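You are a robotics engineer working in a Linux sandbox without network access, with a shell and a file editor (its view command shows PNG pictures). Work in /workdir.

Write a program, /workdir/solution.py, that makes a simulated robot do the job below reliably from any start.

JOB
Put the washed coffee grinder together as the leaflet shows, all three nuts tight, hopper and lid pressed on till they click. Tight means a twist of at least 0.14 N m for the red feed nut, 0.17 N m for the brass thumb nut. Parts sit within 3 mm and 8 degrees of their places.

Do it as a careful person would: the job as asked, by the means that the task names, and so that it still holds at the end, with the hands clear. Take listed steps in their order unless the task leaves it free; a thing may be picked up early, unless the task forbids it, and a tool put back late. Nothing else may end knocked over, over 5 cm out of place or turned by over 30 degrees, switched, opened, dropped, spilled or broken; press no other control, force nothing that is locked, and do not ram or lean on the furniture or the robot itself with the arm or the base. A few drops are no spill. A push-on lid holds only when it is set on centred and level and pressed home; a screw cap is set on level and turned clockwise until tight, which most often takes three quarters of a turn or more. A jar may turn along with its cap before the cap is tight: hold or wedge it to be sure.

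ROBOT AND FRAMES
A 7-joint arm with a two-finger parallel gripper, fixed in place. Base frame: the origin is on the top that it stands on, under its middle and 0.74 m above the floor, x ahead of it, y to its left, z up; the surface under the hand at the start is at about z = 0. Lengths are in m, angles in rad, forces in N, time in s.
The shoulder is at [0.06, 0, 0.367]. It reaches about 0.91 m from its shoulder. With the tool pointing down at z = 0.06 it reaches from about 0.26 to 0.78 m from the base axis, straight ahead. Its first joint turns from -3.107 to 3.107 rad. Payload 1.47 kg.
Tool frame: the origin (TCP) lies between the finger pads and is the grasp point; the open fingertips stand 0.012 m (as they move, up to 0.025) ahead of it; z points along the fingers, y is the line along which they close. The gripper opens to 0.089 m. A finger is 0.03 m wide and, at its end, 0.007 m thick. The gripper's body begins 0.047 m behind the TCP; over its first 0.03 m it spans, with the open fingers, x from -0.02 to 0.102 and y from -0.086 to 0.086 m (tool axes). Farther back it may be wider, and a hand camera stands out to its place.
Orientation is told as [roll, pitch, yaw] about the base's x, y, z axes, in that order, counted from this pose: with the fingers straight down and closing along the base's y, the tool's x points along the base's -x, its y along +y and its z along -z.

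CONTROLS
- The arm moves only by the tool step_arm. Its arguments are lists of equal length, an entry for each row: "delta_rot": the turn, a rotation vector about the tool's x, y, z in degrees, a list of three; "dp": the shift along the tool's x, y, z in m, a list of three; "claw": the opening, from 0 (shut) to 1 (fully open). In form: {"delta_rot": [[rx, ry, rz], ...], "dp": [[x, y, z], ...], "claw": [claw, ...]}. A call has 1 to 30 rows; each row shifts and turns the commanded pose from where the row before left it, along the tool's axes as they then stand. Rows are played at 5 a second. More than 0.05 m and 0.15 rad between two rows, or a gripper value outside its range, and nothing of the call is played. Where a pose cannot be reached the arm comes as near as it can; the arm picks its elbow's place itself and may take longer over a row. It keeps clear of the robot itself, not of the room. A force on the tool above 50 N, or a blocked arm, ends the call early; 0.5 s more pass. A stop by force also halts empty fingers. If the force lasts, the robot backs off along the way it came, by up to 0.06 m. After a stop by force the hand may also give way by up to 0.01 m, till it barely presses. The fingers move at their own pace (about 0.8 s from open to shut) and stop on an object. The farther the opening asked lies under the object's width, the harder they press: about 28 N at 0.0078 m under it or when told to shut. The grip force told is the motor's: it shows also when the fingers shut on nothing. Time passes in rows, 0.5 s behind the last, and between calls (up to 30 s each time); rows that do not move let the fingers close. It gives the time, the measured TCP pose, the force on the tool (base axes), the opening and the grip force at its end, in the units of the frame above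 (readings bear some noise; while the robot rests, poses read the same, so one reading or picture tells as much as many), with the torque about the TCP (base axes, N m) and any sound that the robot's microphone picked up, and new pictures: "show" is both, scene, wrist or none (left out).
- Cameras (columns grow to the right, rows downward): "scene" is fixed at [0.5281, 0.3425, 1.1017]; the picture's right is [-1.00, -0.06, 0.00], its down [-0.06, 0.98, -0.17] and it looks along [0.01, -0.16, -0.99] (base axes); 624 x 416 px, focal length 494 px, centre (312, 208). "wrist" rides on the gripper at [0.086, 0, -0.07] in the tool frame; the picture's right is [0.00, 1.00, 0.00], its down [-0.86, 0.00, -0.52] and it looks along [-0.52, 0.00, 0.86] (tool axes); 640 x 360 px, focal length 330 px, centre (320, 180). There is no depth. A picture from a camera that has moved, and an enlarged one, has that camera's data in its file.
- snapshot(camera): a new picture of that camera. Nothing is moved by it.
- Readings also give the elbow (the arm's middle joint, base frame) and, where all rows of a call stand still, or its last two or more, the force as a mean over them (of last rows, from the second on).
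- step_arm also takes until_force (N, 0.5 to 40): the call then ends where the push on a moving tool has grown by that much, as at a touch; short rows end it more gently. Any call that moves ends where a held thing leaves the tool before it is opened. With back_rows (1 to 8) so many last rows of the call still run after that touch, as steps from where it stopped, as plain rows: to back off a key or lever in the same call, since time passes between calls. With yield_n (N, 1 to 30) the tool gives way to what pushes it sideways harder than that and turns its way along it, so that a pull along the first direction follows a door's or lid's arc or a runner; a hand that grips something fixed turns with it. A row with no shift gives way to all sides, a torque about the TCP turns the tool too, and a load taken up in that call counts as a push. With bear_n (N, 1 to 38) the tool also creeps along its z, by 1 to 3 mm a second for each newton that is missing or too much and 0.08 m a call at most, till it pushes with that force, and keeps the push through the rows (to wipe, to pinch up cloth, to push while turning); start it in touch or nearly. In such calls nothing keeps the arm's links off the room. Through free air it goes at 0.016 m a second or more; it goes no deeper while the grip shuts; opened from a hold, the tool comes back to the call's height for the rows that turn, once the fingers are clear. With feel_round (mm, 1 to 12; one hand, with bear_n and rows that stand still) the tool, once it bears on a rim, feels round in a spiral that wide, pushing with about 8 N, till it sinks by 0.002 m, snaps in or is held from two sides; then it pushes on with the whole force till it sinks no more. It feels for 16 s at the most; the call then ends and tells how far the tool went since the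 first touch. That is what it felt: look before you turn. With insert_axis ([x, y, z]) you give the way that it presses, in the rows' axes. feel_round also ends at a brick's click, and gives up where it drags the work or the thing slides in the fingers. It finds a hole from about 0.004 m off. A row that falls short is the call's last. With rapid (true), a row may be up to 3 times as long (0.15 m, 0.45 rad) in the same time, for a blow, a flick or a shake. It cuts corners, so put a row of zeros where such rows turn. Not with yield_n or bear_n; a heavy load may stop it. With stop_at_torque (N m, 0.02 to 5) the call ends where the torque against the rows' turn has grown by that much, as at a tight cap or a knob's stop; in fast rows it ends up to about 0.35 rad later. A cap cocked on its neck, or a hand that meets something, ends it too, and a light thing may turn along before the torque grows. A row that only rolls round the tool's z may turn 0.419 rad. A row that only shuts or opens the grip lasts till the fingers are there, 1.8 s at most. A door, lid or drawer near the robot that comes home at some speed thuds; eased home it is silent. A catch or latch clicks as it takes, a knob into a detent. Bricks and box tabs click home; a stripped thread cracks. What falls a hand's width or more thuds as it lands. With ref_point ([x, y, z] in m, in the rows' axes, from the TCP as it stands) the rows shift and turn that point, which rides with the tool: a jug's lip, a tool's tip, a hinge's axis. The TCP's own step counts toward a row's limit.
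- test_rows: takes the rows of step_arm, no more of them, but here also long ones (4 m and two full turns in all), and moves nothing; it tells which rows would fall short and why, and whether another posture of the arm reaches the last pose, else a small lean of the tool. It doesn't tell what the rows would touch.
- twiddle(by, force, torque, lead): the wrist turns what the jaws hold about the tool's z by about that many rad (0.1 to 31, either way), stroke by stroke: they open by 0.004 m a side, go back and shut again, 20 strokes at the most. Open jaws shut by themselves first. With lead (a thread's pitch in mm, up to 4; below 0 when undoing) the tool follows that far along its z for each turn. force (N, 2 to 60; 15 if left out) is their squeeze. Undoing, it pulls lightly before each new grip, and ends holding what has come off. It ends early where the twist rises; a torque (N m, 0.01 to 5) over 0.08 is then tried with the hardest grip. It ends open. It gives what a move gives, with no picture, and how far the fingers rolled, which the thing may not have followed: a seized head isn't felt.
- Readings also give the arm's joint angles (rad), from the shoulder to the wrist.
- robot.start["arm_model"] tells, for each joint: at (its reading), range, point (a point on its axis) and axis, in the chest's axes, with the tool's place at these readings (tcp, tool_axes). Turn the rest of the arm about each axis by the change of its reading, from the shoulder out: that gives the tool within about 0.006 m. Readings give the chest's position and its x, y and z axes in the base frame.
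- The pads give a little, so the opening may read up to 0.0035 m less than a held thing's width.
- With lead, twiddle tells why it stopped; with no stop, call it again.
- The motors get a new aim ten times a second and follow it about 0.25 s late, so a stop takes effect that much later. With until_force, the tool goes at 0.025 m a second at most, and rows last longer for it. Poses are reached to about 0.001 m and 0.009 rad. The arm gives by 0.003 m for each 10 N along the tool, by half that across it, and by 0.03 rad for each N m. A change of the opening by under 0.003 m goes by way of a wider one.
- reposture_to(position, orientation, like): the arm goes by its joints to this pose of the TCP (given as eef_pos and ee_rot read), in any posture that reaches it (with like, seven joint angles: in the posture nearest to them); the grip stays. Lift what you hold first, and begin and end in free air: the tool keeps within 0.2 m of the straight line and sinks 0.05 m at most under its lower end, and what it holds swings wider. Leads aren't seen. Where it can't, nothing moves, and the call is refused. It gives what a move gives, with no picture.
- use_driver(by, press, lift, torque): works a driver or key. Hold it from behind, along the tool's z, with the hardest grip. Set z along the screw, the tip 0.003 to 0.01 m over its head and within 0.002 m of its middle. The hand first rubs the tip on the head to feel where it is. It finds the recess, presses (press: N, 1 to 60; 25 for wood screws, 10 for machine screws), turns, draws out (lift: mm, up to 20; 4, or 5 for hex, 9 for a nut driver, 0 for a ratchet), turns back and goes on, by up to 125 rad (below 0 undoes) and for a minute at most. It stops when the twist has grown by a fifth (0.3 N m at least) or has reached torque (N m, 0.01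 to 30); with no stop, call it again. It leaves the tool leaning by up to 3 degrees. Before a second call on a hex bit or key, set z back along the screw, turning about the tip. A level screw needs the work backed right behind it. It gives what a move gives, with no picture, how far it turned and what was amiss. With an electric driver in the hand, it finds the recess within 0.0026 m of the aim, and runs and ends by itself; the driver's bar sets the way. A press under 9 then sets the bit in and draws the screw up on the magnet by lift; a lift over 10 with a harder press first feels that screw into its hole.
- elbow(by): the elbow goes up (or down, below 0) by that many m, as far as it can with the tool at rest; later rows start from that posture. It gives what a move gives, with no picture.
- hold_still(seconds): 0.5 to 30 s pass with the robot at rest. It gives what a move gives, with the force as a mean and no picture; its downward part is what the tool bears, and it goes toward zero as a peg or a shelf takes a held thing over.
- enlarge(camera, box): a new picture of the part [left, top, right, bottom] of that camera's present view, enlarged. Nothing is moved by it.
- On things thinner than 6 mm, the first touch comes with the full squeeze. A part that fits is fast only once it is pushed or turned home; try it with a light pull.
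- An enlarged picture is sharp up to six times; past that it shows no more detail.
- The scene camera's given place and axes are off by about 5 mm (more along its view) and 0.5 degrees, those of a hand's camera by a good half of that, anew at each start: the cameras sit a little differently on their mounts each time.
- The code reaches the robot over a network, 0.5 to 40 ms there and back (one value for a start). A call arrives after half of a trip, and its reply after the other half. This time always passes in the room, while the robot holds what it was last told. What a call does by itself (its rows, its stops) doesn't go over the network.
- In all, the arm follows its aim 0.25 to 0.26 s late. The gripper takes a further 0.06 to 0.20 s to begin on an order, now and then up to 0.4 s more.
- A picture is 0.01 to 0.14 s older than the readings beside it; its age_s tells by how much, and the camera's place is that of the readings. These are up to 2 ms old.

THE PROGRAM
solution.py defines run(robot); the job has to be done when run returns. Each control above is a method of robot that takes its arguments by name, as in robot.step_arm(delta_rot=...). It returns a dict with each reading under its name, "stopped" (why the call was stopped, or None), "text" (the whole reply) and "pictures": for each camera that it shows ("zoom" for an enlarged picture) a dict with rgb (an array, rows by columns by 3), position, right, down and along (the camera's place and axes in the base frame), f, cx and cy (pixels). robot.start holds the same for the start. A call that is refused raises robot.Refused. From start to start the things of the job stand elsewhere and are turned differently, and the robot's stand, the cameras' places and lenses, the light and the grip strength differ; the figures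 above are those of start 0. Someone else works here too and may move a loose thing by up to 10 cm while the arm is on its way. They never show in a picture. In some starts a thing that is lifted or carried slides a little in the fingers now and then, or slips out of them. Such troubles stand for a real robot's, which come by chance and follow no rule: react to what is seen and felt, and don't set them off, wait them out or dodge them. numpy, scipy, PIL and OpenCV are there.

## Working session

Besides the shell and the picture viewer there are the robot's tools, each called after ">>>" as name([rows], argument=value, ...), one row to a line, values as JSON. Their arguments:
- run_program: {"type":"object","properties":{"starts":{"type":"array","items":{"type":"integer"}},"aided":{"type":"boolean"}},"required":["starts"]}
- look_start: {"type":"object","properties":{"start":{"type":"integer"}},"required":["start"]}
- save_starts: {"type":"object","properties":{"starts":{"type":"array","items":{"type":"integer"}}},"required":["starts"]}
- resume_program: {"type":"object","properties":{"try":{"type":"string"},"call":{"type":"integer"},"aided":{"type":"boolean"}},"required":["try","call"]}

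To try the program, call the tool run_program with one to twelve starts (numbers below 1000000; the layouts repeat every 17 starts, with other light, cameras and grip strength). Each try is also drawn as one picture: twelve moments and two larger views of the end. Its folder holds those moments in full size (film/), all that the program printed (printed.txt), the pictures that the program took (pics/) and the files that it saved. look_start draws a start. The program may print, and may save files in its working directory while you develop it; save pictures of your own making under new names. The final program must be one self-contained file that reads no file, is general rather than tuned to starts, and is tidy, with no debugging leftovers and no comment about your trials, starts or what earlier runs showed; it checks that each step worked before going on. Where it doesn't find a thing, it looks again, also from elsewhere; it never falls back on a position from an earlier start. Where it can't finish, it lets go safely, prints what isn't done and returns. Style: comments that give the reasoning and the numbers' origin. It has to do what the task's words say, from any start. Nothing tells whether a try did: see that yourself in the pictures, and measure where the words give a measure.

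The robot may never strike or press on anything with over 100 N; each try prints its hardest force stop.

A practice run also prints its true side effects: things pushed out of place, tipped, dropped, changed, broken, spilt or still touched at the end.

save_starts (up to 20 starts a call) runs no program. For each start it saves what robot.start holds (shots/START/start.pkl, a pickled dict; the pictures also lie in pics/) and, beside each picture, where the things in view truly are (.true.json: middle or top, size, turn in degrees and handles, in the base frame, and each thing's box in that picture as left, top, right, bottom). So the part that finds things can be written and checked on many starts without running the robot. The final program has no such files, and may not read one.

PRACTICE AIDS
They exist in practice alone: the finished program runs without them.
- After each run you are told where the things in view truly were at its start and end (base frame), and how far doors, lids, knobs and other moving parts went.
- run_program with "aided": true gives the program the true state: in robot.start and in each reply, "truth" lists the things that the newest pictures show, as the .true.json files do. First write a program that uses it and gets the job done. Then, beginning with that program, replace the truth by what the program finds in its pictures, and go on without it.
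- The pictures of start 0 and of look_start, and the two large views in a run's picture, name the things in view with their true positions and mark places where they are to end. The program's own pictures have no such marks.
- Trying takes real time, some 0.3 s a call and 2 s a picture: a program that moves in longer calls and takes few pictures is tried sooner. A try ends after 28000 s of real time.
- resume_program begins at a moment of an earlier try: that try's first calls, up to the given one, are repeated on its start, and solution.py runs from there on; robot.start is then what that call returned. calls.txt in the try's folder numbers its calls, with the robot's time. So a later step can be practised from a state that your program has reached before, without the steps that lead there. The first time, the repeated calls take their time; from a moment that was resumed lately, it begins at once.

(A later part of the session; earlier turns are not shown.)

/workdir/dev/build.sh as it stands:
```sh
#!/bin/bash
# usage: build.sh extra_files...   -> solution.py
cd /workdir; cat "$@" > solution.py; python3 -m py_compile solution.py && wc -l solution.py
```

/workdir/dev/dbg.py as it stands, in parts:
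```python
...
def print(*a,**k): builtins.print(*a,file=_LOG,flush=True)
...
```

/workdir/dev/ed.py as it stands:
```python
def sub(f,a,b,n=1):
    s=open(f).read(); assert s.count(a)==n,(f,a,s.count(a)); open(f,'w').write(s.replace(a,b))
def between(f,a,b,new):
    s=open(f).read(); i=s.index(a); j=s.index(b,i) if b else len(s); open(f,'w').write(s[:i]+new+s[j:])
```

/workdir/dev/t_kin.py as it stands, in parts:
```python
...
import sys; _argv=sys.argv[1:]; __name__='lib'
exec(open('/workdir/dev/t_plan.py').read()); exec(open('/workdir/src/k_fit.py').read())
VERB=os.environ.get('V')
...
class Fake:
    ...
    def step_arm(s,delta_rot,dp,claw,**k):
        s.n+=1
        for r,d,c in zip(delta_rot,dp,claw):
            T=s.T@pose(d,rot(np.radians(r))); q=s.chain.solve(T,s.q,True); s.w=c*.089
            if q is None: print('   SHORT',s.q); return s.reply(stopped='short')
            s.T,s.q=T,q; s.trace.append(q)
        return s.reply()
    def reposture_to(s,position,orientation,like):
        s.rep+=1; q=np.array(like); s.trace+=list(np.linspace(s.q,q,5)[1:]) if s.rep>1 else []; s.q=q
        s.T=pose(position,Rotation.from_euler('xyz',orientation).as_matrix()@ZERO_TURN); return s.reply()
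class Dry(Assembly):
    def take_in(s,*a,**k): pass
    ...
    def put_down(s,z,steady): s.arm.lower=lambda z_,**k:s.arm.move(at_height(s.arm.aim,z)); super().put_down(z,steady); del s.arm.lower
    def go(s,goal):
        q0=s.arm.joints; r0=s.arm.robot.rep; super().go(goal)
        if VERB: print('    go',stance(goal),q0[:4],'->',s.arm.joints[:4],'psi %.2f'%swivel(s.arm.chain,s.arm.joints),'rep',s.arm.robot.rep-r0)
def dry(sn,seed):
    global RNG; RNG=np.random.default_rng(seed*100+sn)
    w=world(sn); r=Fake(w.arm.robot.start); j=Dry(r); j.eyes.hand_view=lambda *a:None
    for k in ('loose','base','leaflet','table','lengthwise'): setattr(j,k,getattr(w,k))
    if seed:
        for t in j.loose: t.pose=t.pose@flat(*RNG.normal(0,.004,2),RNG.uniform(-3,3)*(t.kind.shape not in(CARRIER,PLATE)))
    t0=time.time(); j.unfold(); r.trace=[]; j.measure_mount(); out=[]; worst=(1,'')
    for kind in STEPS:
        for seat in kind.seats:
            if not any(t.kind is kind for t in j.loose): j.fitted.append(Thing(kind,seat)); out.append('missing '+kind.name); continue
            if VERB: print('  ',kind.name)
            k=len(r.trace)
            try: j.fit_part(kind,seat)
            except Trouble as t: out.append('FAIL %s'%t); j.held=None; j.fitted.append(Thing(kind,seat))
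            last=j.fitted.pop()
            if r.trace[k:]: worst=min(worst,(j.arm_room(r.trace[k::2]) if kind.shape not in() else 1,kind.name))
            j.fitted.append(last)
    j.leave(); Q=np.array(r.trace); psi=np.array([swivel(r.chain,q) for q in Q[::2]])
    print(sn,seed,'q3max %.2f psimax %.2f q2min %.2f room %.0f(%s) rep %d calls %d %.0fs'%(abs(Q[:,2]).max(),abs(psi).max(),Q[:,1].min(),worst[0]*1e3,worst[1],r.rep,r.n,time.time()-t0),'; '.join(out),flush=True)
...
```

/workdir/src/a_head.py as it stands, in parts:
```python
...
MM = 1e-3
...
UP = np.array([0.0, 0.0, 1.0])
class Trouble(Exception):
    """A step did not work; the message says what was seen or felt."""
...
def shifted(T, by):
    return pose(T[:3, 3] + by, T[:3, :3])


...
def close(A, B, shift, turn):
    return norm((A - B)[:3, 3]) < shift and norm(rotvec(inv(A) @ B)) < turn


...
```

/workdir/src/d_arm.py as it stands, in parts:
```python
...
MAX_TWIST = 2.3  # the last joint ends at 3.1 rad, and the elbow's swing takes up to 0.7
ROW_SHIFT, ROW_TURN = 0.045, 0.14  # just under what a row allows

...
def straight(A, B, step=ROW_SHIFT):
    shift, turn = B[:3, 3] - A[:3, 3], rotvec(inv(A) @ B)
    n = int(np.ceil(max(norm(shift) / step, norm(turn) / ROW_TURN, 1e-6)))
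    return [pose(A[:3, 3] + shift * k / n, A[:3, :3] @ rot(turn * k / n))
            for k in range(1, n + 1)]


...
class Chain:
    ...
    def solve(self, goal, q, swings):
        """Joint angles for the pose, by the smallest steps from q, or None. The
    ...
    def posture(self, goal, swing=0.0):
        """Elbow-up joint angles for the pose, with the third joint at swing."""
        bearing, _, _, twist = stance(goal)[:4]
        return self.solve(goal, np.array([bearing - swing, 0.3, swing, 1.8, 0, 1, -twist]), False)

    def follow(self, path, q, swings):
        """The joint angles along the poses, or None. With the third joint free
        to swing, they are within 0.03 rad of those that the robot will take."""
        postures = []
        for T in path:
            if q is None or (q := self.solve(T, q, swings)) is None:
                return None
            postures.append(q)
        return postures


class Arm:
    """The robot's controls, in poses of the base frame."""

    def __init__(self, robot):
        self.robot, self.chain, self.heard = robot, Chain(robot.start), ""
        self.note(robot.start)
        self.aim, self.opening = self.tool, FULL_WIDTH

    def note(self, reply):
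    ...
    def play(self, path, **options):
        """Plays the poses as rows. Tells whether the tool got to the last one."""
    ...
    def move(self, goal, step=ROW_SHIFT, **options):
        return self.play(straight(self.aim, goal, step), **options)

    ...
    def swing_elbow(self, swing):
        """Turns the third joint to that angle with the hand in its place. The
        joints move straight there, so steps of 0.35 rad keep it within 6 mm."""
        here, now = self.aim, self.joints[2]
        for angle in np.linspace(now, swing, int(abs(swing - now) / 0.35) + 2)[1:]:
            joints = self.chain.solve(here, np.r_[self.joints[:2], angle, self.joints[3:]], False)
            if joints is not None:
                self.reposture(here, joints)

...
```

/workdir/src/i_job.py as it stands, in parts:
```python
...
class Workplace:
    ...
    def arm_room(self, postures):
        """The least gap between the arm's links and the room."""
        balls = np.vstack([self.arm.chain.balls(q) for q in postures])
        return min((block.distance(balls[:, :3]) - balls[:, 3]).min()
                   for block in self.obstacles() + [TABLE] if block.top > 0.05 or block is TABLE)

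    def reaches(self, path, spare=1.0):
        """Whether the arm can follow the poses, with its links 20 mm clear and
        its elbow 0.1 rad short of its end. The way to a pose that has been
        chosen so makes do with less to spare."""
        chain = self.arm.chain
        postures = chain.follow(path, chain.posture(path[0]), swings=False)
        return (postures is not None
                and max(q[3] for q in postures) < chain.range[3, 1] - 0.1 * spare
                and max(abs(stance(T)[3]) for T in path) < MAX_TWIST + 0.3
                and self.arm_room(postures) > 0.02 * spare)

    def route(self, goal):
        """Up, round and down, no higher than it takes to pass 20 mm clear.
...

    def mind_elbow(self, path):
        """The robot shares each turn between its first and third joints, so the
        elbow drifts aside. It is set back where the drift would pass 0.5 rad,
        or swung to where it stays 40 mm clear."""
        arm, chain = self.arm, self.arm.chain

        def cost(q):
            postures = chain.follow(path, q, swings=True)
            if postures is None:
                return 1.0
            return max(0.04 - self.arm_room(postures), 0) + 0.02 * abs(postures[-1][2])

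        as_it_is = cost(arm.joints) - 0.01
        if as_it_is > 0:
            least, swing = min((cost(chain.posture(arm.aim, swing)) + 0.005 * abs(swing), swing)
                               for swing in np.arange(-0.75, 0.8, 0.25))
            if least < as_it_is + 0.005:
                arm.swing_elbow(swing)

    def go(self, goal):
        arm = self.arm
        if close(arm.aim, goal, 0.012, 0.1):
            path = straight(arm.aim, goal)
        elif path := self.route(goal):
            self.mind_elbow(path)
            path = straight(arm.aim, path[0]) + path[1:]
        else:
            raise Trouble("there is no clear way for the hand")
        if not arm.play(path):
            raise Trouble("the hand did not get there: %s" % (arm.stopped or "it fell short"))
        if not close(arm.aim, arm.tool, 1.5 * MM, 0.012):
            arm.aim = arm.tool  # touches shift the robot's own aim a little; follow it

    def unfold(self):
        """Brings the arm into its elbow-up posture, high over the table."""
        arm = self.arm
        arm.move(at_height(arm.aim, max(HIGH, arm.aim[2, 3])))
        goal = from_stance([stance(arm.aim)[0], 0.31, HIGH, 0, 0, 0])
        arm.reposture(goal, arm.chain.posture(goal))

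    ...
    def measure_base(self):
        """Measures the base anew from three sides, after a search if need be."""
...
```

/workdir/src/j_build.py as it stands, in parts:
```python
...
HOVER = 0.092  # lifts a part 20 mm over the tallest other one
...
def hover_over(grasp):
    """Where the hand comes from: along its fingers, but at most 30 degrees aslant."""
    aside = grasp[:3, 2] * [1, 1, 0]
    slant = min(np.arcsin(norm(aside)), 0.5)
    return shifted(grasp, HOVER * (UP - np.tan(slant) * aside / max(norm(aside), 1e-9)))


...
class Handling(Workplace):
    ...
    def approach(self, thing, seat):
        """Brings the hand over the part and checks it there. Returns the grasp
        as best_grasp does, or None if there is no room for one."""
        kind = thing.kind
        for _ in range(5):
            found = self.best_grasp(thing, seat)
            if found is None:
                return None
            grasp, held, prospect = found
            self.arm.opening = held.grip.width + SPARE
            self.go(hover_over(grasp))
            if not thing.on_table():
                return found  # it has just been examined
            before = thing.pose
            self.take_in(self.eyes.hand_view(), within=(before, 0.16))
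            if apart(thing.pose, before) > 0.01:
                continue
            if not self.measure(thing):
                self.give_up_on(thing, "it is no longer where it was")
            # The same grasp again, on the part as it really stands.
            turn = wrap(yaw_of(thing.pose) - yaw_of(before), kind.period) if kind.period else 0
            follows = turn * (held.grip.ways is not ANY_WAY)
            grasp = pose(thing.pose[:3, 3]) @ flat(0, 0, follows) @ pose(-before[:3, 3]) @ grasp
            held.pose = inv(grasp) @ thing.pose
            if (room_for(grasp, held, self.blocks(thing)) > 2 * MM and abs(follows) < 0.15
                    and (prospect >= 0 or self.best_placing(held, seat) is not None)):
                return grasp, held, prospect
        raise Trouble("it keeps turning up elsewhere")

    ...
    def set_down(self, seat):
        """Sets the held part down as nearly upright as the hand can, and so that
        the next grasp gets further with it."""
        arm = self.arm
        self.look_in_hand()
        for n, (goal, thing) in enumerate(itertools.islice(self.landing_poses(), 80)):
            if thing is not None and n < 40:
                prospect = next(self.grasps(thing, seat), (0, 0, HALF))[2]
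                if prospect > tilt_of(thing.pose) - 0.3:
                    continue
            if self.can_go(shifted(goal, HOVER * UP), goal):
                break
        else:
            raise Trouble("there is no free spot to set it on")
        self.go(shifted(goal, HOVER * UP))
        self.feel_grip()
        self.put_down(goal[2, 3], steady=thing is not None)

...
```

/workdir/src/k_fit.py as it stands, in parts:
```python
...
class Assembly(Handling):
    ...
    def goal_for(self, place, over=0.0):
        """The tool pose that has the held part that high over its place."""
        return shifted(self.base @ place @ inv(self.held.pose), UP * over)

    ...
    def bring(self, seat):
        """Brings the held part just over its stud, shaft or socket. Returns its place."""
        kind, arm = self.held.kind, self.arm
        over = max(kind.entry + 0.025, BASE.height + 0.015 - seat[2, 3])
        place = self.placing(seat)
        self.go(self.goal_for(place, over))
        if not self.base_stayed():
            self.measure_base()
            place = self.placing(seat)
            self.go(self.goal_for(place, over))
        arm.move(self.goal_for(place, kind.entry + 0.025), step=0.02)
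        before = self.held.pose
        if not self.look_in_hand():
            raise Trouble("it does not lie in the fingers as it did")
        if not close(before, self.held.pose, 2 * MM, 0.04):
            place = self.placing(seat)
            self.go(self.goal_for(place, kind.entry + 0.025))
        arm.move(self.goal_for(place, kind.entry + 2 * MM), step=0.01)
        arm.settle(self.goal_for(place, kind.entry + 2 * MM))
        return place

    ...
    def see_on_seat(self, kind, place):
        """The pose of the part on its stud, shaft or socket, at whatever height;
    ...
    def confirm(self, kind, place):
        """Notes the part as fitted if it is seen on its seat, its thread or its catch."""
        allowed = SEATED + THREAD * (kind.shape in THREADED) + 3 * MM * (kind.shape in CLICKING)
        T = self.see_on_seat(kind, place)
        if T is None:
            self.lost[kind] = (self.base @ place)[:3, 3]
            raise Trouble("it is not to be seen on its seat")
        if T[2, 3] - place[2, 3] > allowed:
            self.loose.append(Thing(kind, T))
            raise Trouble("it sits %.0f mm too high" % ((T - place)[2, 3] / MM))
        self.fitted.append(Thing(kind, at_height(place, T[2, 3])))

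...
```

```bash
cd /workdir; cat > /tmp/e3.py <<'EOF'
exec(open('/workdir/dev/ed.py').read())
sub('src/d_arm.py','''ROW_SHIFT, ROW_TURN''','''# Past a quarter turn of the third joint, the upper arm tips over backwards as
# the hand goes out, and the elbow cannot come up again.
MAX_SWING = 0.85
ROW_SHIFT, ROW_TURN''')
between('src/d_arm.py','    def follow(self, path, q, swings):','class Arm:','''    def follow(self, path, q, swings):
        """The joint angles along the poses, as far as they can be followed. With the
        third joint free to swing, they are within 0.03 rad of those that the robot takes."""
        postures = []
        for T in path:
            if q is None or (q := self.solve(T, q, swings)) is None or abs(q[2]) > MAX_SWING:
                break
            postures.append(q)
        return postures


''')
between('src/d_arm.py','            joints = self.chain.solve(here, np.r_','            if joints is not None','''            joints = self.chain.posture(here, angle)
''')
sub('src/i_job.py','''        return (postures is not None
''','''        return (len(postures) == len(path)
''')
between('src/i_job.py','    def mind_elbow(self, path):','    def unfold','''    def mind_elbow(self, path):
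        """The robot shares each turn between its first and third joints, so the
        elbow drifts aside. It is set back where the drift would pass 0.5 rad, or
        swung to where it stays 40 mm clear. Returns how many rows that will do for."""
        arm, chain = self.arm, self.arm.chain

        def cost(q):
            postures = chain.follow(path, q, swings=True)
            if not postures:
                return 1.0
            drift = abs(postures[-1][2]) + 1 - len(postures) / len(path)
            return max(0.04 - self.arm_room(postures), 0) + 0.02 * drift

        as_it_is = cost(arm.joints) - 0.01
        if as_it_is > 0:
            least, swing = min((cost(chain.posture(arm.aim, swing)) + 0.005 * abs(swing), swing)
                               for swing in np.arange(-0.75, 0.8, 0.25))
            if least < as_it_is + 0.005:
                arm.swing_elbow(swing)
        return max(len(chain.follow(path, arm.joints, swings=True)), 1)

    def go(self, goal):
        arm, near = self.arm, close(self.arm.aim, goal, 0.012, 0.1)
        path = straight(arm.aim, goal) if near else self.route(goal)
        if path is None:
            raise Trouble("there is no clear way for the hand")
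        while path:
            rows = len(path) if near else self.mind_elbow(path)
            if not arm.play(straight(arm.aim, path[0]) + path[1:rows]):
                raise Trouble("the hand did not get there: %s" % (arm.stopped or "it fell short"))
            path = path[rows:]
        if not close(arm.aim, arm.tool, 1.5 * MM, 0.012):
            arm.aim = arm.tool  # touches shift the robot's own aim a little; follow it

''')
# fake robot: the real one misses small swings near the upright upper arm
sub('dev/t_kin.py','''s.rep+=1; q=np.array(like);''','''s.rep+=1; q=np.array(like)
        if s.rep>1 and abs(q[2]-s.q[2])*abs(np.sin(q[1]))<.012: q=s.q
        pass;''')
sub('dev/t_kin.py','''j.eyes.hand_view=lambda *a:None''','''j.eyes.hand_view=lambda *a:None; j.look_for=lambda k:1/0''')
EOF
python3 /tmp/e3.py; export OMP_NUM_THREADS=1; (python3 dev/t_kin.py 0 16 0 1 2 3 4 5 6 7 > /tmp/k0.txt 2>&1 &  python3 dev/t_kin.py 0 8 9 10 11 12 13 14 15 > /tmp/k1.txt 2>&1; wait); cat /tmp/k0.txt /tmp/k1.txt | cut -c1-200
```

```text
16 0 q3max 0.80 psimax 0.34 q2min -0.64 room 62(ring burr) rep 17 calls 201 23s 
0 0 q3max 0.73 psimax 0.34 q2min -0.77 room 61(grounds chute) rep 10 calls 201 24s 
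1 0 q3max 0.53 psimax 0.36 q2min -0.63 room 62(spacer sleeve) rep 7 calls 204 22s 
2 0 q3max 2.42 psimax 0.41 q2min -0.72 room 49(grounds chute) rep 17 calls 187 20s 
3 0 q3max 0.56 psimax 0.46 q2min -0.58 room 93(grounds chute) rep 16 calls 193 21s 
4 0 q3max 0.83 psimax 0.69 q2min -0.91 room 40(bean hopper) rep 23 calls 200 19s 
5 0 q3max 0.75 psimax 0.32 q2min -0.58 room 77(spacer sleeve) rep 23 calls 205 24s 
6 0 q3max 0.75 psimax 0.43 q2min -0.65 room 79(orange scale ring) rep 15 calls 186 21s missing spacer sleeve
7 0 q3max 0.69 psimax 0.24 q2min -0.65 room 94(ring burr) rep 19 calls 196 22s 
8 0 q3max 0.77 psimax 0.44 q2min -0.61 room 90(cone burr) rep 19 calls 206 23s 
9 0 q3max 0.83 psimax 0.28 q2min -0.74 room 60(burr carrier) rep 22 calls 190 20s 
10 0 q3max 0.85 psimax 0.50 q2min -0.74 room 81(ring burr) rep 23 calls 213 34s 
11 0 q3max 0.52 psimax 0.54 q2min -0.58 room 57(grounds sweeper) rep 15 calls 209 29s 
12 0 q3max 0.65 psimax 0.30 q2min -0.70 room 53(orange scale ring) rep 9 calls 206 29s 
   SHORT [-0.446  1.579  0.232  0.562 -0.364  0.42   0.137]
   SHORT [-0.446  1.579  0.232  0.562 -0.364  0.42   0.137]
   SHORT [-0.446  1.579  0.232  0.562 -0.364  0.42   0.137]
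   SHORT [-0.446  1.579  0.232  0.562 -0.364  0.42   0.137]
   SHORT [-0.446  1.579  0.232  0.562 -0.364  0.42   0.137]
   SHORT [-0.722  1.577  0.327  0.553 -0.599  0.461  0.34 ]
   SHORT [-0.722  1.577  0.327  0.553 -0.599  0.461  0.34 ]
   SHORT [-0.722  1.577  0.327  0.553 -0.599  0.461  0.34 ]
   SHORT [-0.722  1.577  0.327  0.553 -0.599  0.461  0.34 ]
   SHORT [-0.722  1.577  0.327  0.553 -0.599  0.461  0.34 ]
13 0 q3max 0.74 psimax 0.34 q2min -0.58 room 74(spacer sleeve) rep 18 calls 206 24s 
14 0 q3max 0.65 psimax 0.25 q2min -0.68 room 111(spacer sleeve) rep 9 calls 192 20s 
15 0 q3max 0.55 psimax 0.31 q2min -0.67 room 67(red feed nut) rep 7 calls 197 20s 
```

```bash
cd /workdir; export OMP_NUM_THREADS=1; V=1 python3 dev/t_kin.py 0 2 2>&1 | cut -c1-200 | awk '{print}' | sed -n 1,75p | grep -n "" | awk 'NR<=22'; V=1 python3 dev/t_kin.py 0 2 2>&1 | grep -B4 -A3 "\[.* -\?[12]\.[0-9]* \+[0-9.]* *\] psi"| cut -c1-200 | head -40
```

```text
1:    go [-0.771  0.397  0.348  0.001  0.     0.3  ] [-0.502 -0.579  0.     2.441] -> [-0.653 -0.479 -0.109  2.529] psi 0.06 rep 0
2:    go [-0.771  0.368  0.19   0.001  0.     0.35 ] [-0.653 -0.479 -0.109  2.529] -> [-0.682 -0.225 -0.119  2.887] psi 0.03 rep 0
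3:    go [-0.73   0.378  0.19   2.059  0.     0.   ] [-0.682 -0.225 -0.119  2.887] -> [-0.627 -0.067 -0.104  2.558] psi 0.01 rep 2
4:    go [-0.811  0.377  0.19  -2.06   0.     0.   ] [-0.627 -0.067 -0.104  2.558] -> [-0.919 -0.07   0.109  2.562] psi -0.01 rep 0
5:    go [-0.771  0.386  0.165 -2.3    0.     0.   ] [-0.919 -0.07   0.109  2.562] -> [-0.907  0.026  0.136  2.546] psi 0.00 rep 0
6:    go [-0.771  0.386  0.165 -0.8    0.     0.   ] [-0.907  0.026  0.136  2.546] -> [-0.935  0.026  0.164  2.546] psi 0.00 rep 0
7:    go [-0.771  0.386  0.165  0.8    0.     0.   ] [-0.935  0.026  0.164  2.546] -> [-0.83   0.026  0.059  2.546] psi 0.00 rep 0
8:    go [-0.771  0.386  0.165  2.3    0.     0.   ] [-0.83   0.026  0.059  2.546] -> [-0.857  0.026  0.086  2.546] psi 0.00 rep 0
9:   grounds chute
10:    go [ 0.277  0.248  0.139 -1.533  0.     0.2  ] [-0.857  0.026  0.086  2.546] -> [-0.272 -0.42   0.844  3.011] psi -0.31 rep 3
11:    go [-0.781  0.457  0.198 -0.057  0.     0.2  ] [-0.213 -0.398  0.756  3.014] -> [-0.705  0.056 -0.073  2.456] psi -0.00 rep 0
12:   grounds sweeper
13:    go [-0.131  0.482  0.127  0.026  0.     0.   ] [-0.715  0.281 -0.059  2.472] -> [-0.343  0.384  0.209  2.195] psi 0.08 rep 0
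14:    go [-0.771  0.386  0.186  0.195  0.     0.   ] [-0.347  0.383  0.213  2.197] -> [-0.726 -0.033 -0.045  2.534] psi 0.00 rep 0
15:   cone burr
16:    go [-0.352  0.473  0.118 -0.067  0.     0.   ] [-0.725  0.1   -0.045  2.557] -> [-0.483  0.378  0.127  2.233] psi 0.05 rep 0
17:    go [-0.771  0.386  0.177 -0.591  0.     0.   ] [-0.486  0.377  0.13   2.234] -> [-0.716 -0.008 -0.054  2.539] psi 0.00 rep 0
18:   red feed nut
19:    go [-0.351  0.643  0.121  0.246  0.     0.   ] [-0.715  0.047 -0.055  2.551] -> [-0.473  0.845  0.166  1.416] psi 0.12 rep 0
20:    go [-0.771  0.386  0.18  -0.067  0.     0.   ] [-0.473  0.844  0.166  1.418] -> [-0.767 -0.015 -0.003  2.537] psi 0.00 rep 0
21:    go [-0.771  0.38   0.275  0.001  0.     0.3  ] [-0.767 -0.006 -0.003  2.54 ] -> [-0.76  -0.428 -0.012  2.718] psi 0.01 rep 0
22:    go [-0.686  0.39   0.271  1.415  0.     0.   ] [-0.76  -0.428 -0.012  2.718] -> [-0.434 -0.199 -0.245  2.418] psi 0.05 rep 0
    go [-0.686  0.39   0.271  1.415  0.     0.   ] [-0.76  -0.428 -0.012  2.718] -> [-0.434 -0.199 -0.245  2.418] psi 0.05 rep 0
    go [-0.855  0.39   0.271 -1.415  0.     0.   ] [-0.434 -0.199 -0.245  2.418] -> [-0.79  -0.196 -0.064  2.421] psi 0.01 rep 0
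    go [-0.771  0.386  0.168  0.     0.     0.   ] [-0.79  -0.196 -0.064  2.421] -> [-0.631  0.018 -0.139  2.545] psi -0.00 rep 0
   spacer sleeve
    go [-0.155  0.55   0.122  0.085  0.     0.   ] [-0.631  0.018 -0.139  2.545] -> [-0.278  0.561  0.131  1.91 ] psi 0.07 rep 0
    go [-0.926  0.387  0.191  0.612  0.     0.   ] [-0.278  0.56   0.131  1.912] -> [-0.797 -0.042 -0.129  2.527] psi 0.01 rep 0
   spacer sleeve
    go [-0.265  0.611  0.122  0.055  0.     0.   ] [-0.789 -0.009 -0.137  2.537] -> [-0.349  0.734  0.102  1.605] psi 0.07 rep 0
```

```bash
cd /workdir; export OMP_NUM_THREADS=1; sed -i 's/            s.T,s.q=T,q; s.trace.append(q)/            if abs(q[2])>1 and s.rep: print("   BIG",s.q,q,stance(T),[f.function for f in __import__("inspect").stack()[2:7]])\n            s.T,s.q=T,q; s.trace.append(q)/' dev/t_kin.py; V=1 python3 dev/t_kin.py 0 2 2>&1 | grep -B4 -A3 "BIG"| cut -c1-300 | head -40
```

```text
    go [-0.771  0.386  0.165  0.8    0.     0.   ] [-0.935  0.026  0.164  2.546] -> [-0.83   0.026  0.059  2.546] psi 0.00 rep 0
    go [-0.771  0.386  0.165  2.3    0.     0.   ] [-0.83   0.026  0.059  2.546] -> [-0.857  0.026  0.086  2.546] psi 0.00 rep 0
   grounds chute
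    go [ 0.277  0.248  0.139 -1.533  0.     0.2  ] [-0.857  0.026  0.086  2.546] -> [-0.272 -0.42   0.844  3.011] psi -0.31 rep 3
   BIG [-0.451 -0.289  0.971  3.019  0.128  0.328  1.631] [-0.508 -0.263  1.012  3.019  0.086  0.299  1.658] [ 0.253  0.249  0.111 -1.51  -0.     0.2  ] ['play', 'move', 'pick', 'fetch', 'put_on']
   BIG [-0.508 -0.263  1.012  3.019  0.086  0.299  1.658] [-0.578 -0.238  1.063  3.019  0.036  0.271  1.691] [ 0.249  0.249  0.106 -1.506 -0.     0.2  ] ['play', 'move', 'pick', 'fetch', 'put_on']
   BIG [-0.578 -0.238  1.063  3.019  0.036  0.271  1.691] [-0.664 -0.214  1.127  3.018 -0.023  0.244  1.73 ] [ 0.245  0.249  0.102 -1.502 -0.     0.2  ] ['play', 'move', 'pick', 'fetch', 'put_on']
   BIG [-0.664 -0.214  1.127  3.018 -0.023  0.244  1.73 ] [-0.773 -0.191  1.21   3.016 -0.091  0.218  1.775] [ 0.241  0.249  0.097 -1.498 -0.     0.2  ] ['play', 'move', 'pick', 'fetch', 'put_on']
   BIG [-0.773 -0.191  1.21   3.016 -0.091  0.218  1.775] [-0.911 -0.173  1.321  3.012 -0.165  0.193  1.824] [ 0.237  0.249  0.092 -1.494 -0.     0.2  ] ['play', 'move', 'pick', 'fetch', 'put_on']
   BIG [-0.911 -0.173  1.321  3.012 -0.165  0.193  1.824] [-1.08  -0.162  1.466  3.008 -0.229  0.169  1.868] [ 0.233  0.249  0.088 -1.49  -0.     0.2  ] ['play', 'move', 'pick', 'fetch', 'put_on']
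   BIG [-1.08  -0.162  1.466  3.008 -0.229  0.169  1.868] [-1.265 -0.163  1.639  3.004 -0.26   0.144  1.889] [ 0.23   0.249  0.083 -1.486 -0.     0.2  ] ['play', 'move', 'pick', 'fetch', 'put_on']
   BIG [-1.265 -0.163  1.639  3.004 -0.26   0.144  1.889] [-1.434 -0.176  1.808  3.    -0.253  0.116  1.886] [ 0.226  0.249  0.078 -1.482 -0.     0.2  ] ['play', 'move', 'pick', 'fetch', 'put_on']
   BIG [-1.434 -0.176  1.808  3.    -0.253  0.116  1.886] [-1.573 -0.193  1.952  2.997 -0.231  0.088  1.871] [ 0.222  0.249  0.074 -1.478 -0.     0.2  ] ['play', 'move', 'pick', 'fetch', 'put_on']
   BIG [-1.573 -0.193  1.952  2.997 -0.231  0.088  1.871] [-1.689 -0.213  2.072  2.994 -0.21   0.061  1.858] [ 0.218  0.249  0.069 -1.474 -0.     0.2  ] ['play', 'move', 'pick', 'fetch', 'put_on']
   BIG [-1.689 -0.213  2.072  2.994 -0.21   0.061  1.858] [-1.788 -0.234  2.173  2.989 -0.195  0.035  1.849] [ 0.214  0.249  0.064 -1.47  -0.     0.2  ] ['play', 'move', 'pick', 'fetch', 'put_on']
   BIG [-1.788 -0.234  2.173  2.989 -0.195  0.035  1.849] [-1.872 -0.256  2.257  2.985 -0.187  0.01   1.844] [ 0.21   0.249  0.06  -1.467 -0.     0.2  ] ['play', 'move', 'pick', 'fetch', 'put_on']
   BIG [-1.872 -0.256  2.257  2.985 -0.187  0.01   1.844] [-1.944 -0.28   2.328  2.979 -0.183 -0.015  1.842] [ 0.206  0.25   0.055 -1.463 -0.     0.2  ] ['play', 'move', 'pick', 'fetch', 'put_on']
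   BIG [-1.944 -0.28   2.328  2.979 -0.183 -0.015  1.842] [-2.005 -0.304  2.387  2.974 -0.184 -0.039  1.844] [ 0.202  0.25   0.05  -1.459 -0.     0.2  ] ['play', 'move', 'pick', 'fetch', 'put_on']
   BIG [-2.005 -0.304  2.387  2.974 -0.184 -0.039  1.844] [-2.037 -0.319  2.42   2.97  -0.185 -0.053  1.848] [ 0.202  0.25   0.047 -1.459 -0.     0.2  ] ['play', 'move', 'pick', 'fetch', 'put_on']
   BIG [-2.037 -0.319  2.42   2.97  -0.185 -0.053  1.848] [-2.037 -0.319  2.42   2.97  -0.185 -0.053  1.848] [ 0.202  0.25   0.047 -1.459 -0.     0.2  ] ['play', 'grip', 'pick', 'fetch', 'put_on']
   BIG [-2.037 -0.319  2.42   2.97  -0.185 -0.053  1.848] [-2.037 -0.319  2.42   2.97  -0.185 -0.053  1.848] [ 0.202  0.25   0.047 -1.459 -0.     0.2  ] ['play', 'grip', 'pick', 'fetch', 'put_on']
   BIG [-2.037 -0.319  2.42   2.97  -0.185 -0.053  1.848] [-2.037 -0.319  2.42   2.97  -0.185 -0.053  1.848] [ 0.202  0.25   0.047 -1.459 -0.     0.2  ] ['play', 'grip', 'pick', 'fetch', 'put_on']
   BIG [-2.037 -0.319  2.42   2.97  -0.185 -0.053  1.848] [-2.037 -0.319  2.42   2.97  -0.185 -0.053  1.848] [ 0.202  0.25   0.047 -1.459 -0.     0.2  ] ['play', 'grip', 'pick', 'fetch', 'put_on']
   BIG [-2.037 -0.319  2.42   2.97  -0.185 -0.053  1.848] [-1.755 -0.229  2.148  2.991 -0.179  0.043  1.839] [ 0.217  0.249  0.066 -1.474 -0.     0.2  ] ['play', 'move', 'pick', 'fetch', 'put_on']
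   BIG [-1.755 -0.229  2.148  2.991 -0.179  0.043  1.839] [-1.243 -0.164  1.623  3.004 -0.249  0.147  1.883] [ 0.232  0.249  0.084 -1.489 -0.     0.2  ] ['play', 'move', 'pick', 'fetch', 'put_on']
   BIG [-1.243 -0.164  1.623  3.004 -0.249  0.147  1.883] [-0.606 -0.198  1.041  3.017 -0.113  0.249  1.791] [ 0.247  0.249  0.102 -1.503 -0.     0.2  ] ['play', 'move', 'pick', 'fetch', 'put_on']
    go [-0.781  0.457  0.198 -0.057  0.     0.2  ] [-0.213 -0.398  0.756  3.014] -> [-0.705  0.056 -0.073  2.456] psi -0.00 rep 0
   grounds sweeper
    go [-0.131  0.482  0.127  0.026  0.     0.   ] [-0.715  0.281 -0.059  2.472] -> [-0.343  0.384  0.209  2.195] psi 0.08 rep 0
```

```bash
cd /workdir; cat > /tmp/e4.py <<'EOF'
exec(open('/workdir/dev/ed.py').read())
sub('src/i_job.py','''    def go(self, goal):
        arm, near''','''    def go(self, goal, then=None):
        """Takes the hand to the goal, and readies the elbow for a move on from there."""
        arm, near''')
sub('src/i_job.py','''            path = path[rows:]
''','''            path = path[rows:]
        if then is not None:
            self.mind_elbow(straight(goal, then, 0.02))
            arm.move(goal)
''')
sub('src/j_build.py','self.go(hover_over(grasp))','self.go(hover_over(grasp), then=grasp)')
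sub('src/j_build.py','self.go(shifted(goal, HOVER * UP))','self.go(shifted(goal, HOVER * UP), then=goal)')
sub('src/k_fit.py','''        self.go(self.goal_for(place, over))
        if not''','''        self.go(self.goal_for(place, over), then=self.goal_for(place))
        if not''')
sub('src/k_fit.py','''            self.go(self.goal_for(place, over))
''','''            self.go(self.goal_for(place, over), then=self.goal_for(place))
''')
sub('dev/t_kin.py','''    def go(s,goal):''','''    def go(s,goal,**k):''')
sub('dev/t_kin.py','''super().go(goal)''','''super().go(goal,**k)''')
sub('dev/t_kin.py','''print('   SHORT',s.q); return''','''print('   SHORT',s.q[:4]) if s.q[3]>.6 else 0; return''')
EOF
python3 /tmp/e4.py; export OMP_NUM_THREADS=1; (for seed in 0 1; do python3 dev/t_kin.py $seed 16 0 1 2 3 4 5 6 7; done > /tmp/k0.txt 2>&1 &  for seed in 0 1; do python3 dev/t_kin.py $seed 8 9 10 11 12 13 14 15; done > /tmp/k1.txt 2>&1; wait); cat /tmp/k0.txt /tmp/k1.txt | cut -c1-200
```

```text
16 0 q3max 0.80 psimax 0.34 q2min -0.64 room 62(ring burr) rep 17 calls 229 23s 
0 0 q3max 0.73 psimax 0.34 q2min -0.77 room 61(grounds chute) rep 10 calls 231 24s 
1 0 q3max 0.53 psimax 0.36 q2min -0.63 room 62(spacer sleeve) rep 7 calls 234 20s 
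2 0 q3max 0.84 psimax 0.41 q2min -0.72 room 49(grounds chute) rep 22 calls 215 20s 
3 0 q3max 0.56 psimax 0.46 q2min -0.58 room 93(grounds chute) rep 16 calls 221 22s 
4 0 q3max 0.83 psimax 0.69 q2min -0.91 room 48(orange scale ring) rep 23 calls 230 19s 
5 0 q3max 0.75 psimax 0.32 q2min -0.58 room 77(spacer sleeve) rep 23 calls 235 24s 
6 0 q3max 0.75 psimax 0.43 q2min -0.65 room 79(orange scale ring) rep 15 calls 212 20s missing spacer sleeve
7 0 q3max 0.69 psimax 0.24 q2min -0.65 room 94(ring burr) rep 19 calls 224 22s 
16 1 q3max 0.76 psimax 0.48 q2min -0.64 room 65(ring burr) rep 13 calls 230 23s 
0 1 q3max 0.56 psimax 0.43 q2min -0.77 room 68(grinder lid) rep 8 calls 217 22s 
1 1 q3max 0.50 psimax 0.27 q2min -0.62 room 68(spacer sleeve) rep 9 calls 239 22s 
2 1 q3max 0.84 psimax 0.42 q2min -0.69 room 49(grounds chute) rep 28 calls 236 23s 
3 1 q3max 0.55 psimax 0.45 q2min -0.64 room 82(brass thumb nut) rep 20 calls 226 22s 
4 1 q3max 0.62 psimax 0.25 q2min -0.91 room 52(grinder lid) rep 5 calls 212 16s 
5 1 q3max 0.75 psimax 0.34 q2min -0.61 room 75(spacer sleeve) rep 18 calls 227 22s 
6 1 q3max 0.75 psimax 0.36 q2min -0.71 room 80(orange scale ring) rep 21 calls 210 20s missing spacer sleeve
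7 1 q3max 0.75 psimax 0.48 q2min -0.61 room 71(ring burr) rep 13 calls 227 22s 
8 0 q3max 0.77 psimax 0.44 q2min -0.61 room 90(cone burr) rep 19 calls 236 23s 
9 0 q3max 0.75 psimax 0.28 q2min -0.74 room 60(burr carrier) rep 20 calls 218 20s 
10 0 q3max 0.76 psimax 0.50 q2min -0.74 room 81(ring burr) rep 28 calls 245 32s 
11 0 q3max 0.51 psimax 0.35 q2min -0.58 room 57(grounds sweeper) rep 11 calls 239 29s 
12 0 q3max 0.65 psimax 0.31 q2min -0.70 room 53(orange scale ring) rep 13 calls 236 30s 
13 0 q3max 0.74 psimax 0.34 q2min -0.58 room 74(spacer sleeve) rep 18 calls 234 24s 
14 0 q3max 0.65 psimax 0.27 q2min -0.68 room 111(spacer sleeve) rep 13 calls 220 20s 
15 0 q3max 0.55 psimax 0.31 q2min -0.67 room 67(red feed nut) rep 7 calls 227 21s 
8 1 q3max 0.77 psimax 0.45 q2min -0.65 room 81(cone burr) rep 21 calls 245 25s 
9 1 q3max 0.75 psimax 0.26 q2min -0.74 room 43(orange scale ring) rep 27 calls 229 21s 
10 1 q3max 0.78 psimax 0.47 q2min -0.66 room 101(brass thumb nut) rep 24 calls 228 22s 
11 1 q3max 0.66 psimax 0.47 q2min -0.58 room 59(grounds sweeper) rep 12 calls 246 27s 
12 1 q3max 0.50 psimax 0.30 q2min -0.70 room 54(brass thumb nut) rep 8 calls 220 16s 
13 1 q3max 0.66 psimax 0.50 q2min -0.61 room 71(spacer sleeve) rep 11 calls 241 29s 
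14 1 q3max 0.60 psimax 0.25 q2min -0.69 room 106(ring burr) rep 11 calls 227 22s 
15 1 q3max 0.56 psimax 0.22 q2min -0.68 room 68(red feed nut) rep 11 calls 221 20s 
```

```bash
cd /workdir; python3 - <<'EOF'
exec(open('/workdir/dev/ed.py').read())
sub('src/i_job.py','''            self.mind_elbow(straight(goal, then, 0.02))
            arm.move(goal)
''','''            self.mind_elbow(straight(goal, then, 0.02))
''')
EOF
grep -v "hardest press\|stops so far" runs/028_start16/log.txt | grep -B22 -A12 "not to be seen on its seat" | cut -c1-260
```

```text
   fit40 measure share 0.98 delta [ 0.1   0.04 -0.  ] r[-0.  0.  0.] 
   fit41 measure share 0.99 delta [0. 0. 0.] r[-0.  0.  0.] 
   fit42 fit_in_hand share 0.82 delta [0.01 0.   0.04] r[-0.05  0.25 -0.  ] 
   picked spacer sleeve t444 wall 370 #250 p [729.8 257.9 124.9] err [-0.39 -0.06 -0.42] w 17.7 F [0.3 0.  0. ] tw -0.1 lean 0.3 q7 0.7
   swung to 0.00: -1.38 room 125 err [-0.69  0.44  0.28]
   ARM ROOM 6 #252 [ 1.8  -1.7  -1.39  2.6  -1.71  1.59  0.92]
   fit43 fit_base share 0.92 delta [ 0.26 -0.16 -0.  ] r[-0.   -0.    0.03] 
   fit44 fit_in_hand share 0.82 delta [-0.    0.    0.01] r[-0.02  0.07 -0.  ] 
   in hand True moved [-0.04  0.05  0.03] r[-0.07  0.14 -0.02]
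   over t456 [ 61.28  -3.45 137.62] r[   0.44   -0.42 -179.49] F [0.  0.9 0.7]
   lowered t457 [ 61.84  -5.76 137.62] r[   0.38   -0.88 -179.4 ] F [ 0.  -0.8  1.4]
   spiral True 30 (61.9,-6.1,137.6|1,2,6|-0.03) (61.8,-6.2,137.6|0,2,6|0.02) (61.8,-6.2,137.6|0,1,6|0.00) (60.7,-5.4,137.4|1,-1,5|-0.01) (59.9,-3.3,137.4|0,-0,4|-0.02) (60.0,-3.2,137.4|-2,1,4|-0.01) (60.1,-3.2,137.4|-1,0,4|0.01) (61.8,-4.5,137.3|-1,0,5|-0.02) 
   lowered t492 [ 59.07  -1.23 136.22] r[   0.39    0.1  -179.3 ] F [-0.8 -2.7  2.2]
   spiral True 7 (58.9,-1.2,136.1|1,3,6|0.01) (58.9,-1.1,136.1|0,4,5|0.03) (58.8,-1.1,136.0|0,3,5|-0.03) (58.8,-1.0,135.9|0,3,5|-0.03) (58.7,-1.0,135.8|0,3,5|0.00) (59.0,-1.1,133.8|-1,4,2|0.02) (59.0,-1.0,133.7|-0,3,0|-0.01)
   lowered t501 [ 59.1   -0.86 118.82] r[   0.17    0.58 -179.34] F [-0.1 -0.4  0.4]
   spiral True 5 (59.0,-0.8,118.8|-1,4,5|0.00) (58.9,-0.8,118.7|-1,3,4|0.03) (58.8,-0.8,118.6|-1,3,4|0.02) (58.8,-0.7,116.4|-1,0,0|0.05) (58.8,-0.7,116.4|1,1,0|0.01)
   lowered t508 [ 59.03  -0.51 106.12] r[   0.23    0.68 -179.07] F [-0.3  0.  -0.6]
   spiral True 3 (59.1,-0.6,105.1|2,7,3|0.02) (59.0,-0.3,104.1|-0,9,4|0.02) (59.6,-2.6,104.0|-1,-2,-0|-0.02)
   lowered t515 [59.61 -2.52 89.21] r[  -0.11    0.23 -178.95] F [ 0.4  1.6 -0.9]
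   spiral True 2 (59.7,-2.3,87.7|1,-1,0|0.01) (59.7,-2.3,87.7|1,-2,0|-0.01)
   lowered t519 [59.38 -3.01 71.01] r[  -0.11    0.23 -178.83] F [-0.2 -0.5  0.9]
   fit45 see_on_seat share 0.26 delta [ 0.24 -0.12  7.4 ] r[-0.03  0.11 -0.  ] 
spacer sleeve: it is not to be seen on its seat
   recover t523 wall 465 #319 p [442.  121.8 161.2] err [0.  0.  0.1] w 23.4 F [ 0.6 -0.4  0. ] tw 0.0 lean 0.3 q7 0.9
   swung to 0.00: -1.50 room 5 err [0.  0.  0.1]
spacer sleeve: the hand did not get there: stopped in row 2: the arm was blocked (upper arm on something outside); the commanded pose is now the measured one
   recover t527 wall 468 #321 p [441.2 123.3 169.9] err [0. 0. 0.] w 23.4 F [-0.7 -0.1 -0.2] tw 0.0 lean 0.3 q7 0.9
   swung to 0.00: -1.48 room 6 err [0. 0. 0.]
   swung to 0.00: -1.00 room 186 err [-0.32  0.77  0.02]
   swung to 0.25: -0.90 room 151 err [ 0.   -0.21 -0.38]
   swung to 0.00: -1.00 room 63 err [-0.31 -0.27 -0.18]
spacer sleeve: the hand did not get there: stopped in row 7: the arm was blocked (upper arm on something outside); the commanded pose is now the measured one
   recover t558 wall 509 #361 p [520.2 -52.1 368.5] err [0. 0. 0.] w 23.4 F [-0.1  0.1  0.3] tw -0.0 lean 0.3 q7 0.9
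   swung to -0.25: -0.85 room 9 err [0. 0. 0.]
   swung to 0.00: -1.13 room 181 err [-0.02  0.43  0.22]
```

```bash
cd /workdir; grep -B2 -A2 "left the tool\|no longer hold" runs/0{1[5-9],2}*/log.txt | grep "left the tool\|picked\|slipped\|no longer hold" | sed 's/the commanded pose.*one//; s/runs.//; s/log.txt//; s/err .*//' | cut -c1-150; grep -h "in hand True" runs/02*/log.txt | awk '{split($0,a,/[][]/); n=split(a[2],v," "); m=0; for(i=1;i<=n;i++){x=v[i]<0?-v[i]:v[i]; if(x>m)m=x}; if(m>1.2)c++} END{print c,NR}'
```

```text
020_start0/:     > t945.0 z 99.8 w 30.9 stopped in row 15: the held thing left the tool;  {'heard': 'thud'}
020_start0/-throat plate: it has slipped out of the fingers
020_start5/:     > t641.3 z 123.3 w 12.4 stopped in row 5: the held thing left the tool;  
020_start5/-brass thumb nut: it has slipped out of the fingers
020_start5/-   picked brass thumb nut t773 wall 1030 #490 p [ 435.3 -101.6  122. ] 
020_start5/:     > t775.5 z 187.0 w 13.0 stopped in row 9: the held thing left the tool;  {'heard': 'thud'}
020_start5/-brass thumb nut: it has slipped out of the fingers
023_start0/-   picked throat plate t695 wall 1008 #433 p [681.7   7.7 125.8] 
023_start0/:     > t696.8 z 156.9 w 30.4 stopped in row 4: the held thing left the tool;  {'heard': 'thud'}
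023_start0/-throat plate: it has slipped out of the fingers
023_start25/:grounds sweeper: the fingers no longer hold it
023_start25/:     > t166.2 z 128.9 w 8.6 stopped in row 1: the held thing left the tool;  
023_start25/-grounds sweeper: it has slipped out of the fingers
023_start25/-   picked cone burr t280 wall 348 #205 p [ 519.  -401.5  119.6] 
023_start25/:     > t281.5 z 195.0 w 18.7 stopped in row 7: the held thing left the tool;  {'heard': 'thud'}
023_start25/-cone burr: it has slipped out of the fingers
023_start25/-   picked cone burr t321 wall 402 #236 p [ 498.2 -306.6  119.2] 
023_start25/:     > t323.6 z 194.4 w 18.8 stopped in row 8: the held thing left the tool;  {'heard': 'thud'}
023_start25/-cone burr: it has slipped out of the fingers
023_start25/:     > t889.1 z 119.5 w 45.1 stopped in row 5: the held thing left the tool;  
023_start25/-burr carrier: it has slipped out of the fingers
023_start25/-   picked bean hopper t1598 wall 2226 #915 p [261.  147.4 154.8] 
023_start25/:     > t1601.8 z 216.2 w 44.1 stopped in row 12: the held thing left the tool;  {'heard': 'thud'}
023_start25/-bean hopper: it has slipped out of the fingers
026_start1/:burr carrier: the fingers no longer hold it
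026_start1/:     > t530.0 z 118.6 w 45.4 stopped in row 2: the held thing left the tool;  
026_start1/:     > t648.3 z 128.6 w 33.1 stopped in row 5: the held thing left the tool;  
026_start1/-ring burr: it has slipped out of the fingers
027_start11/:     > t556.4 z 121.6 w 45.9 stopped in row 6: the held thing left the tool;  
027_start11/-burr carrier: it has slipped out of the fingers
027_start11/:     > t557.1 z 121.5 w 45.9 stopped in row 1: the held thing left the tool;  
028_start14/-   picked cone burr t157 wall 134 #124 p [ 531.6 -128.4  117.5] 
028_start14/:     > t158.6 z 163.8 w 18.9 stopped in row 3: the held thing left the tool;  
028_start14/-cone burr: it has slipped out of the fingers
028_start15/:grounds chute: the fingers no longer hold it
028_start15/:     > t78.8 z 138.2 w 15.6 stopped in row 1: the held thing left the tool;  
028_start9/-   picked cone burr t162 wall 132 #128 p [ 600.4 -380.8  116.7] 
028_start9/:     > t163.3 z 179.7 w 18.7 stopped in row 3: the held thing left the tool;  
028_start9/-cone burr: it has slipped out of the fingers
6 220
```

```bash
cd /workdir; python3 - <<'EOF'
exec(open('/workdir/dev/ed.py').read())
sub('src/k_fit.py','''        T = self.see_on_seat(kind, place)
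        if T is None:
            self.lost''','''        T = self.see_on_seat(kind, place)
        if T is None:
            self.measure_base()  # it may have been pushed
            T = self.see_on_seat(kind, place)
        if T is None:
            self.lost''')
EOF
dev/build.sh src/*.py dev/dbg.py
```

```text
2346 solution.py
```

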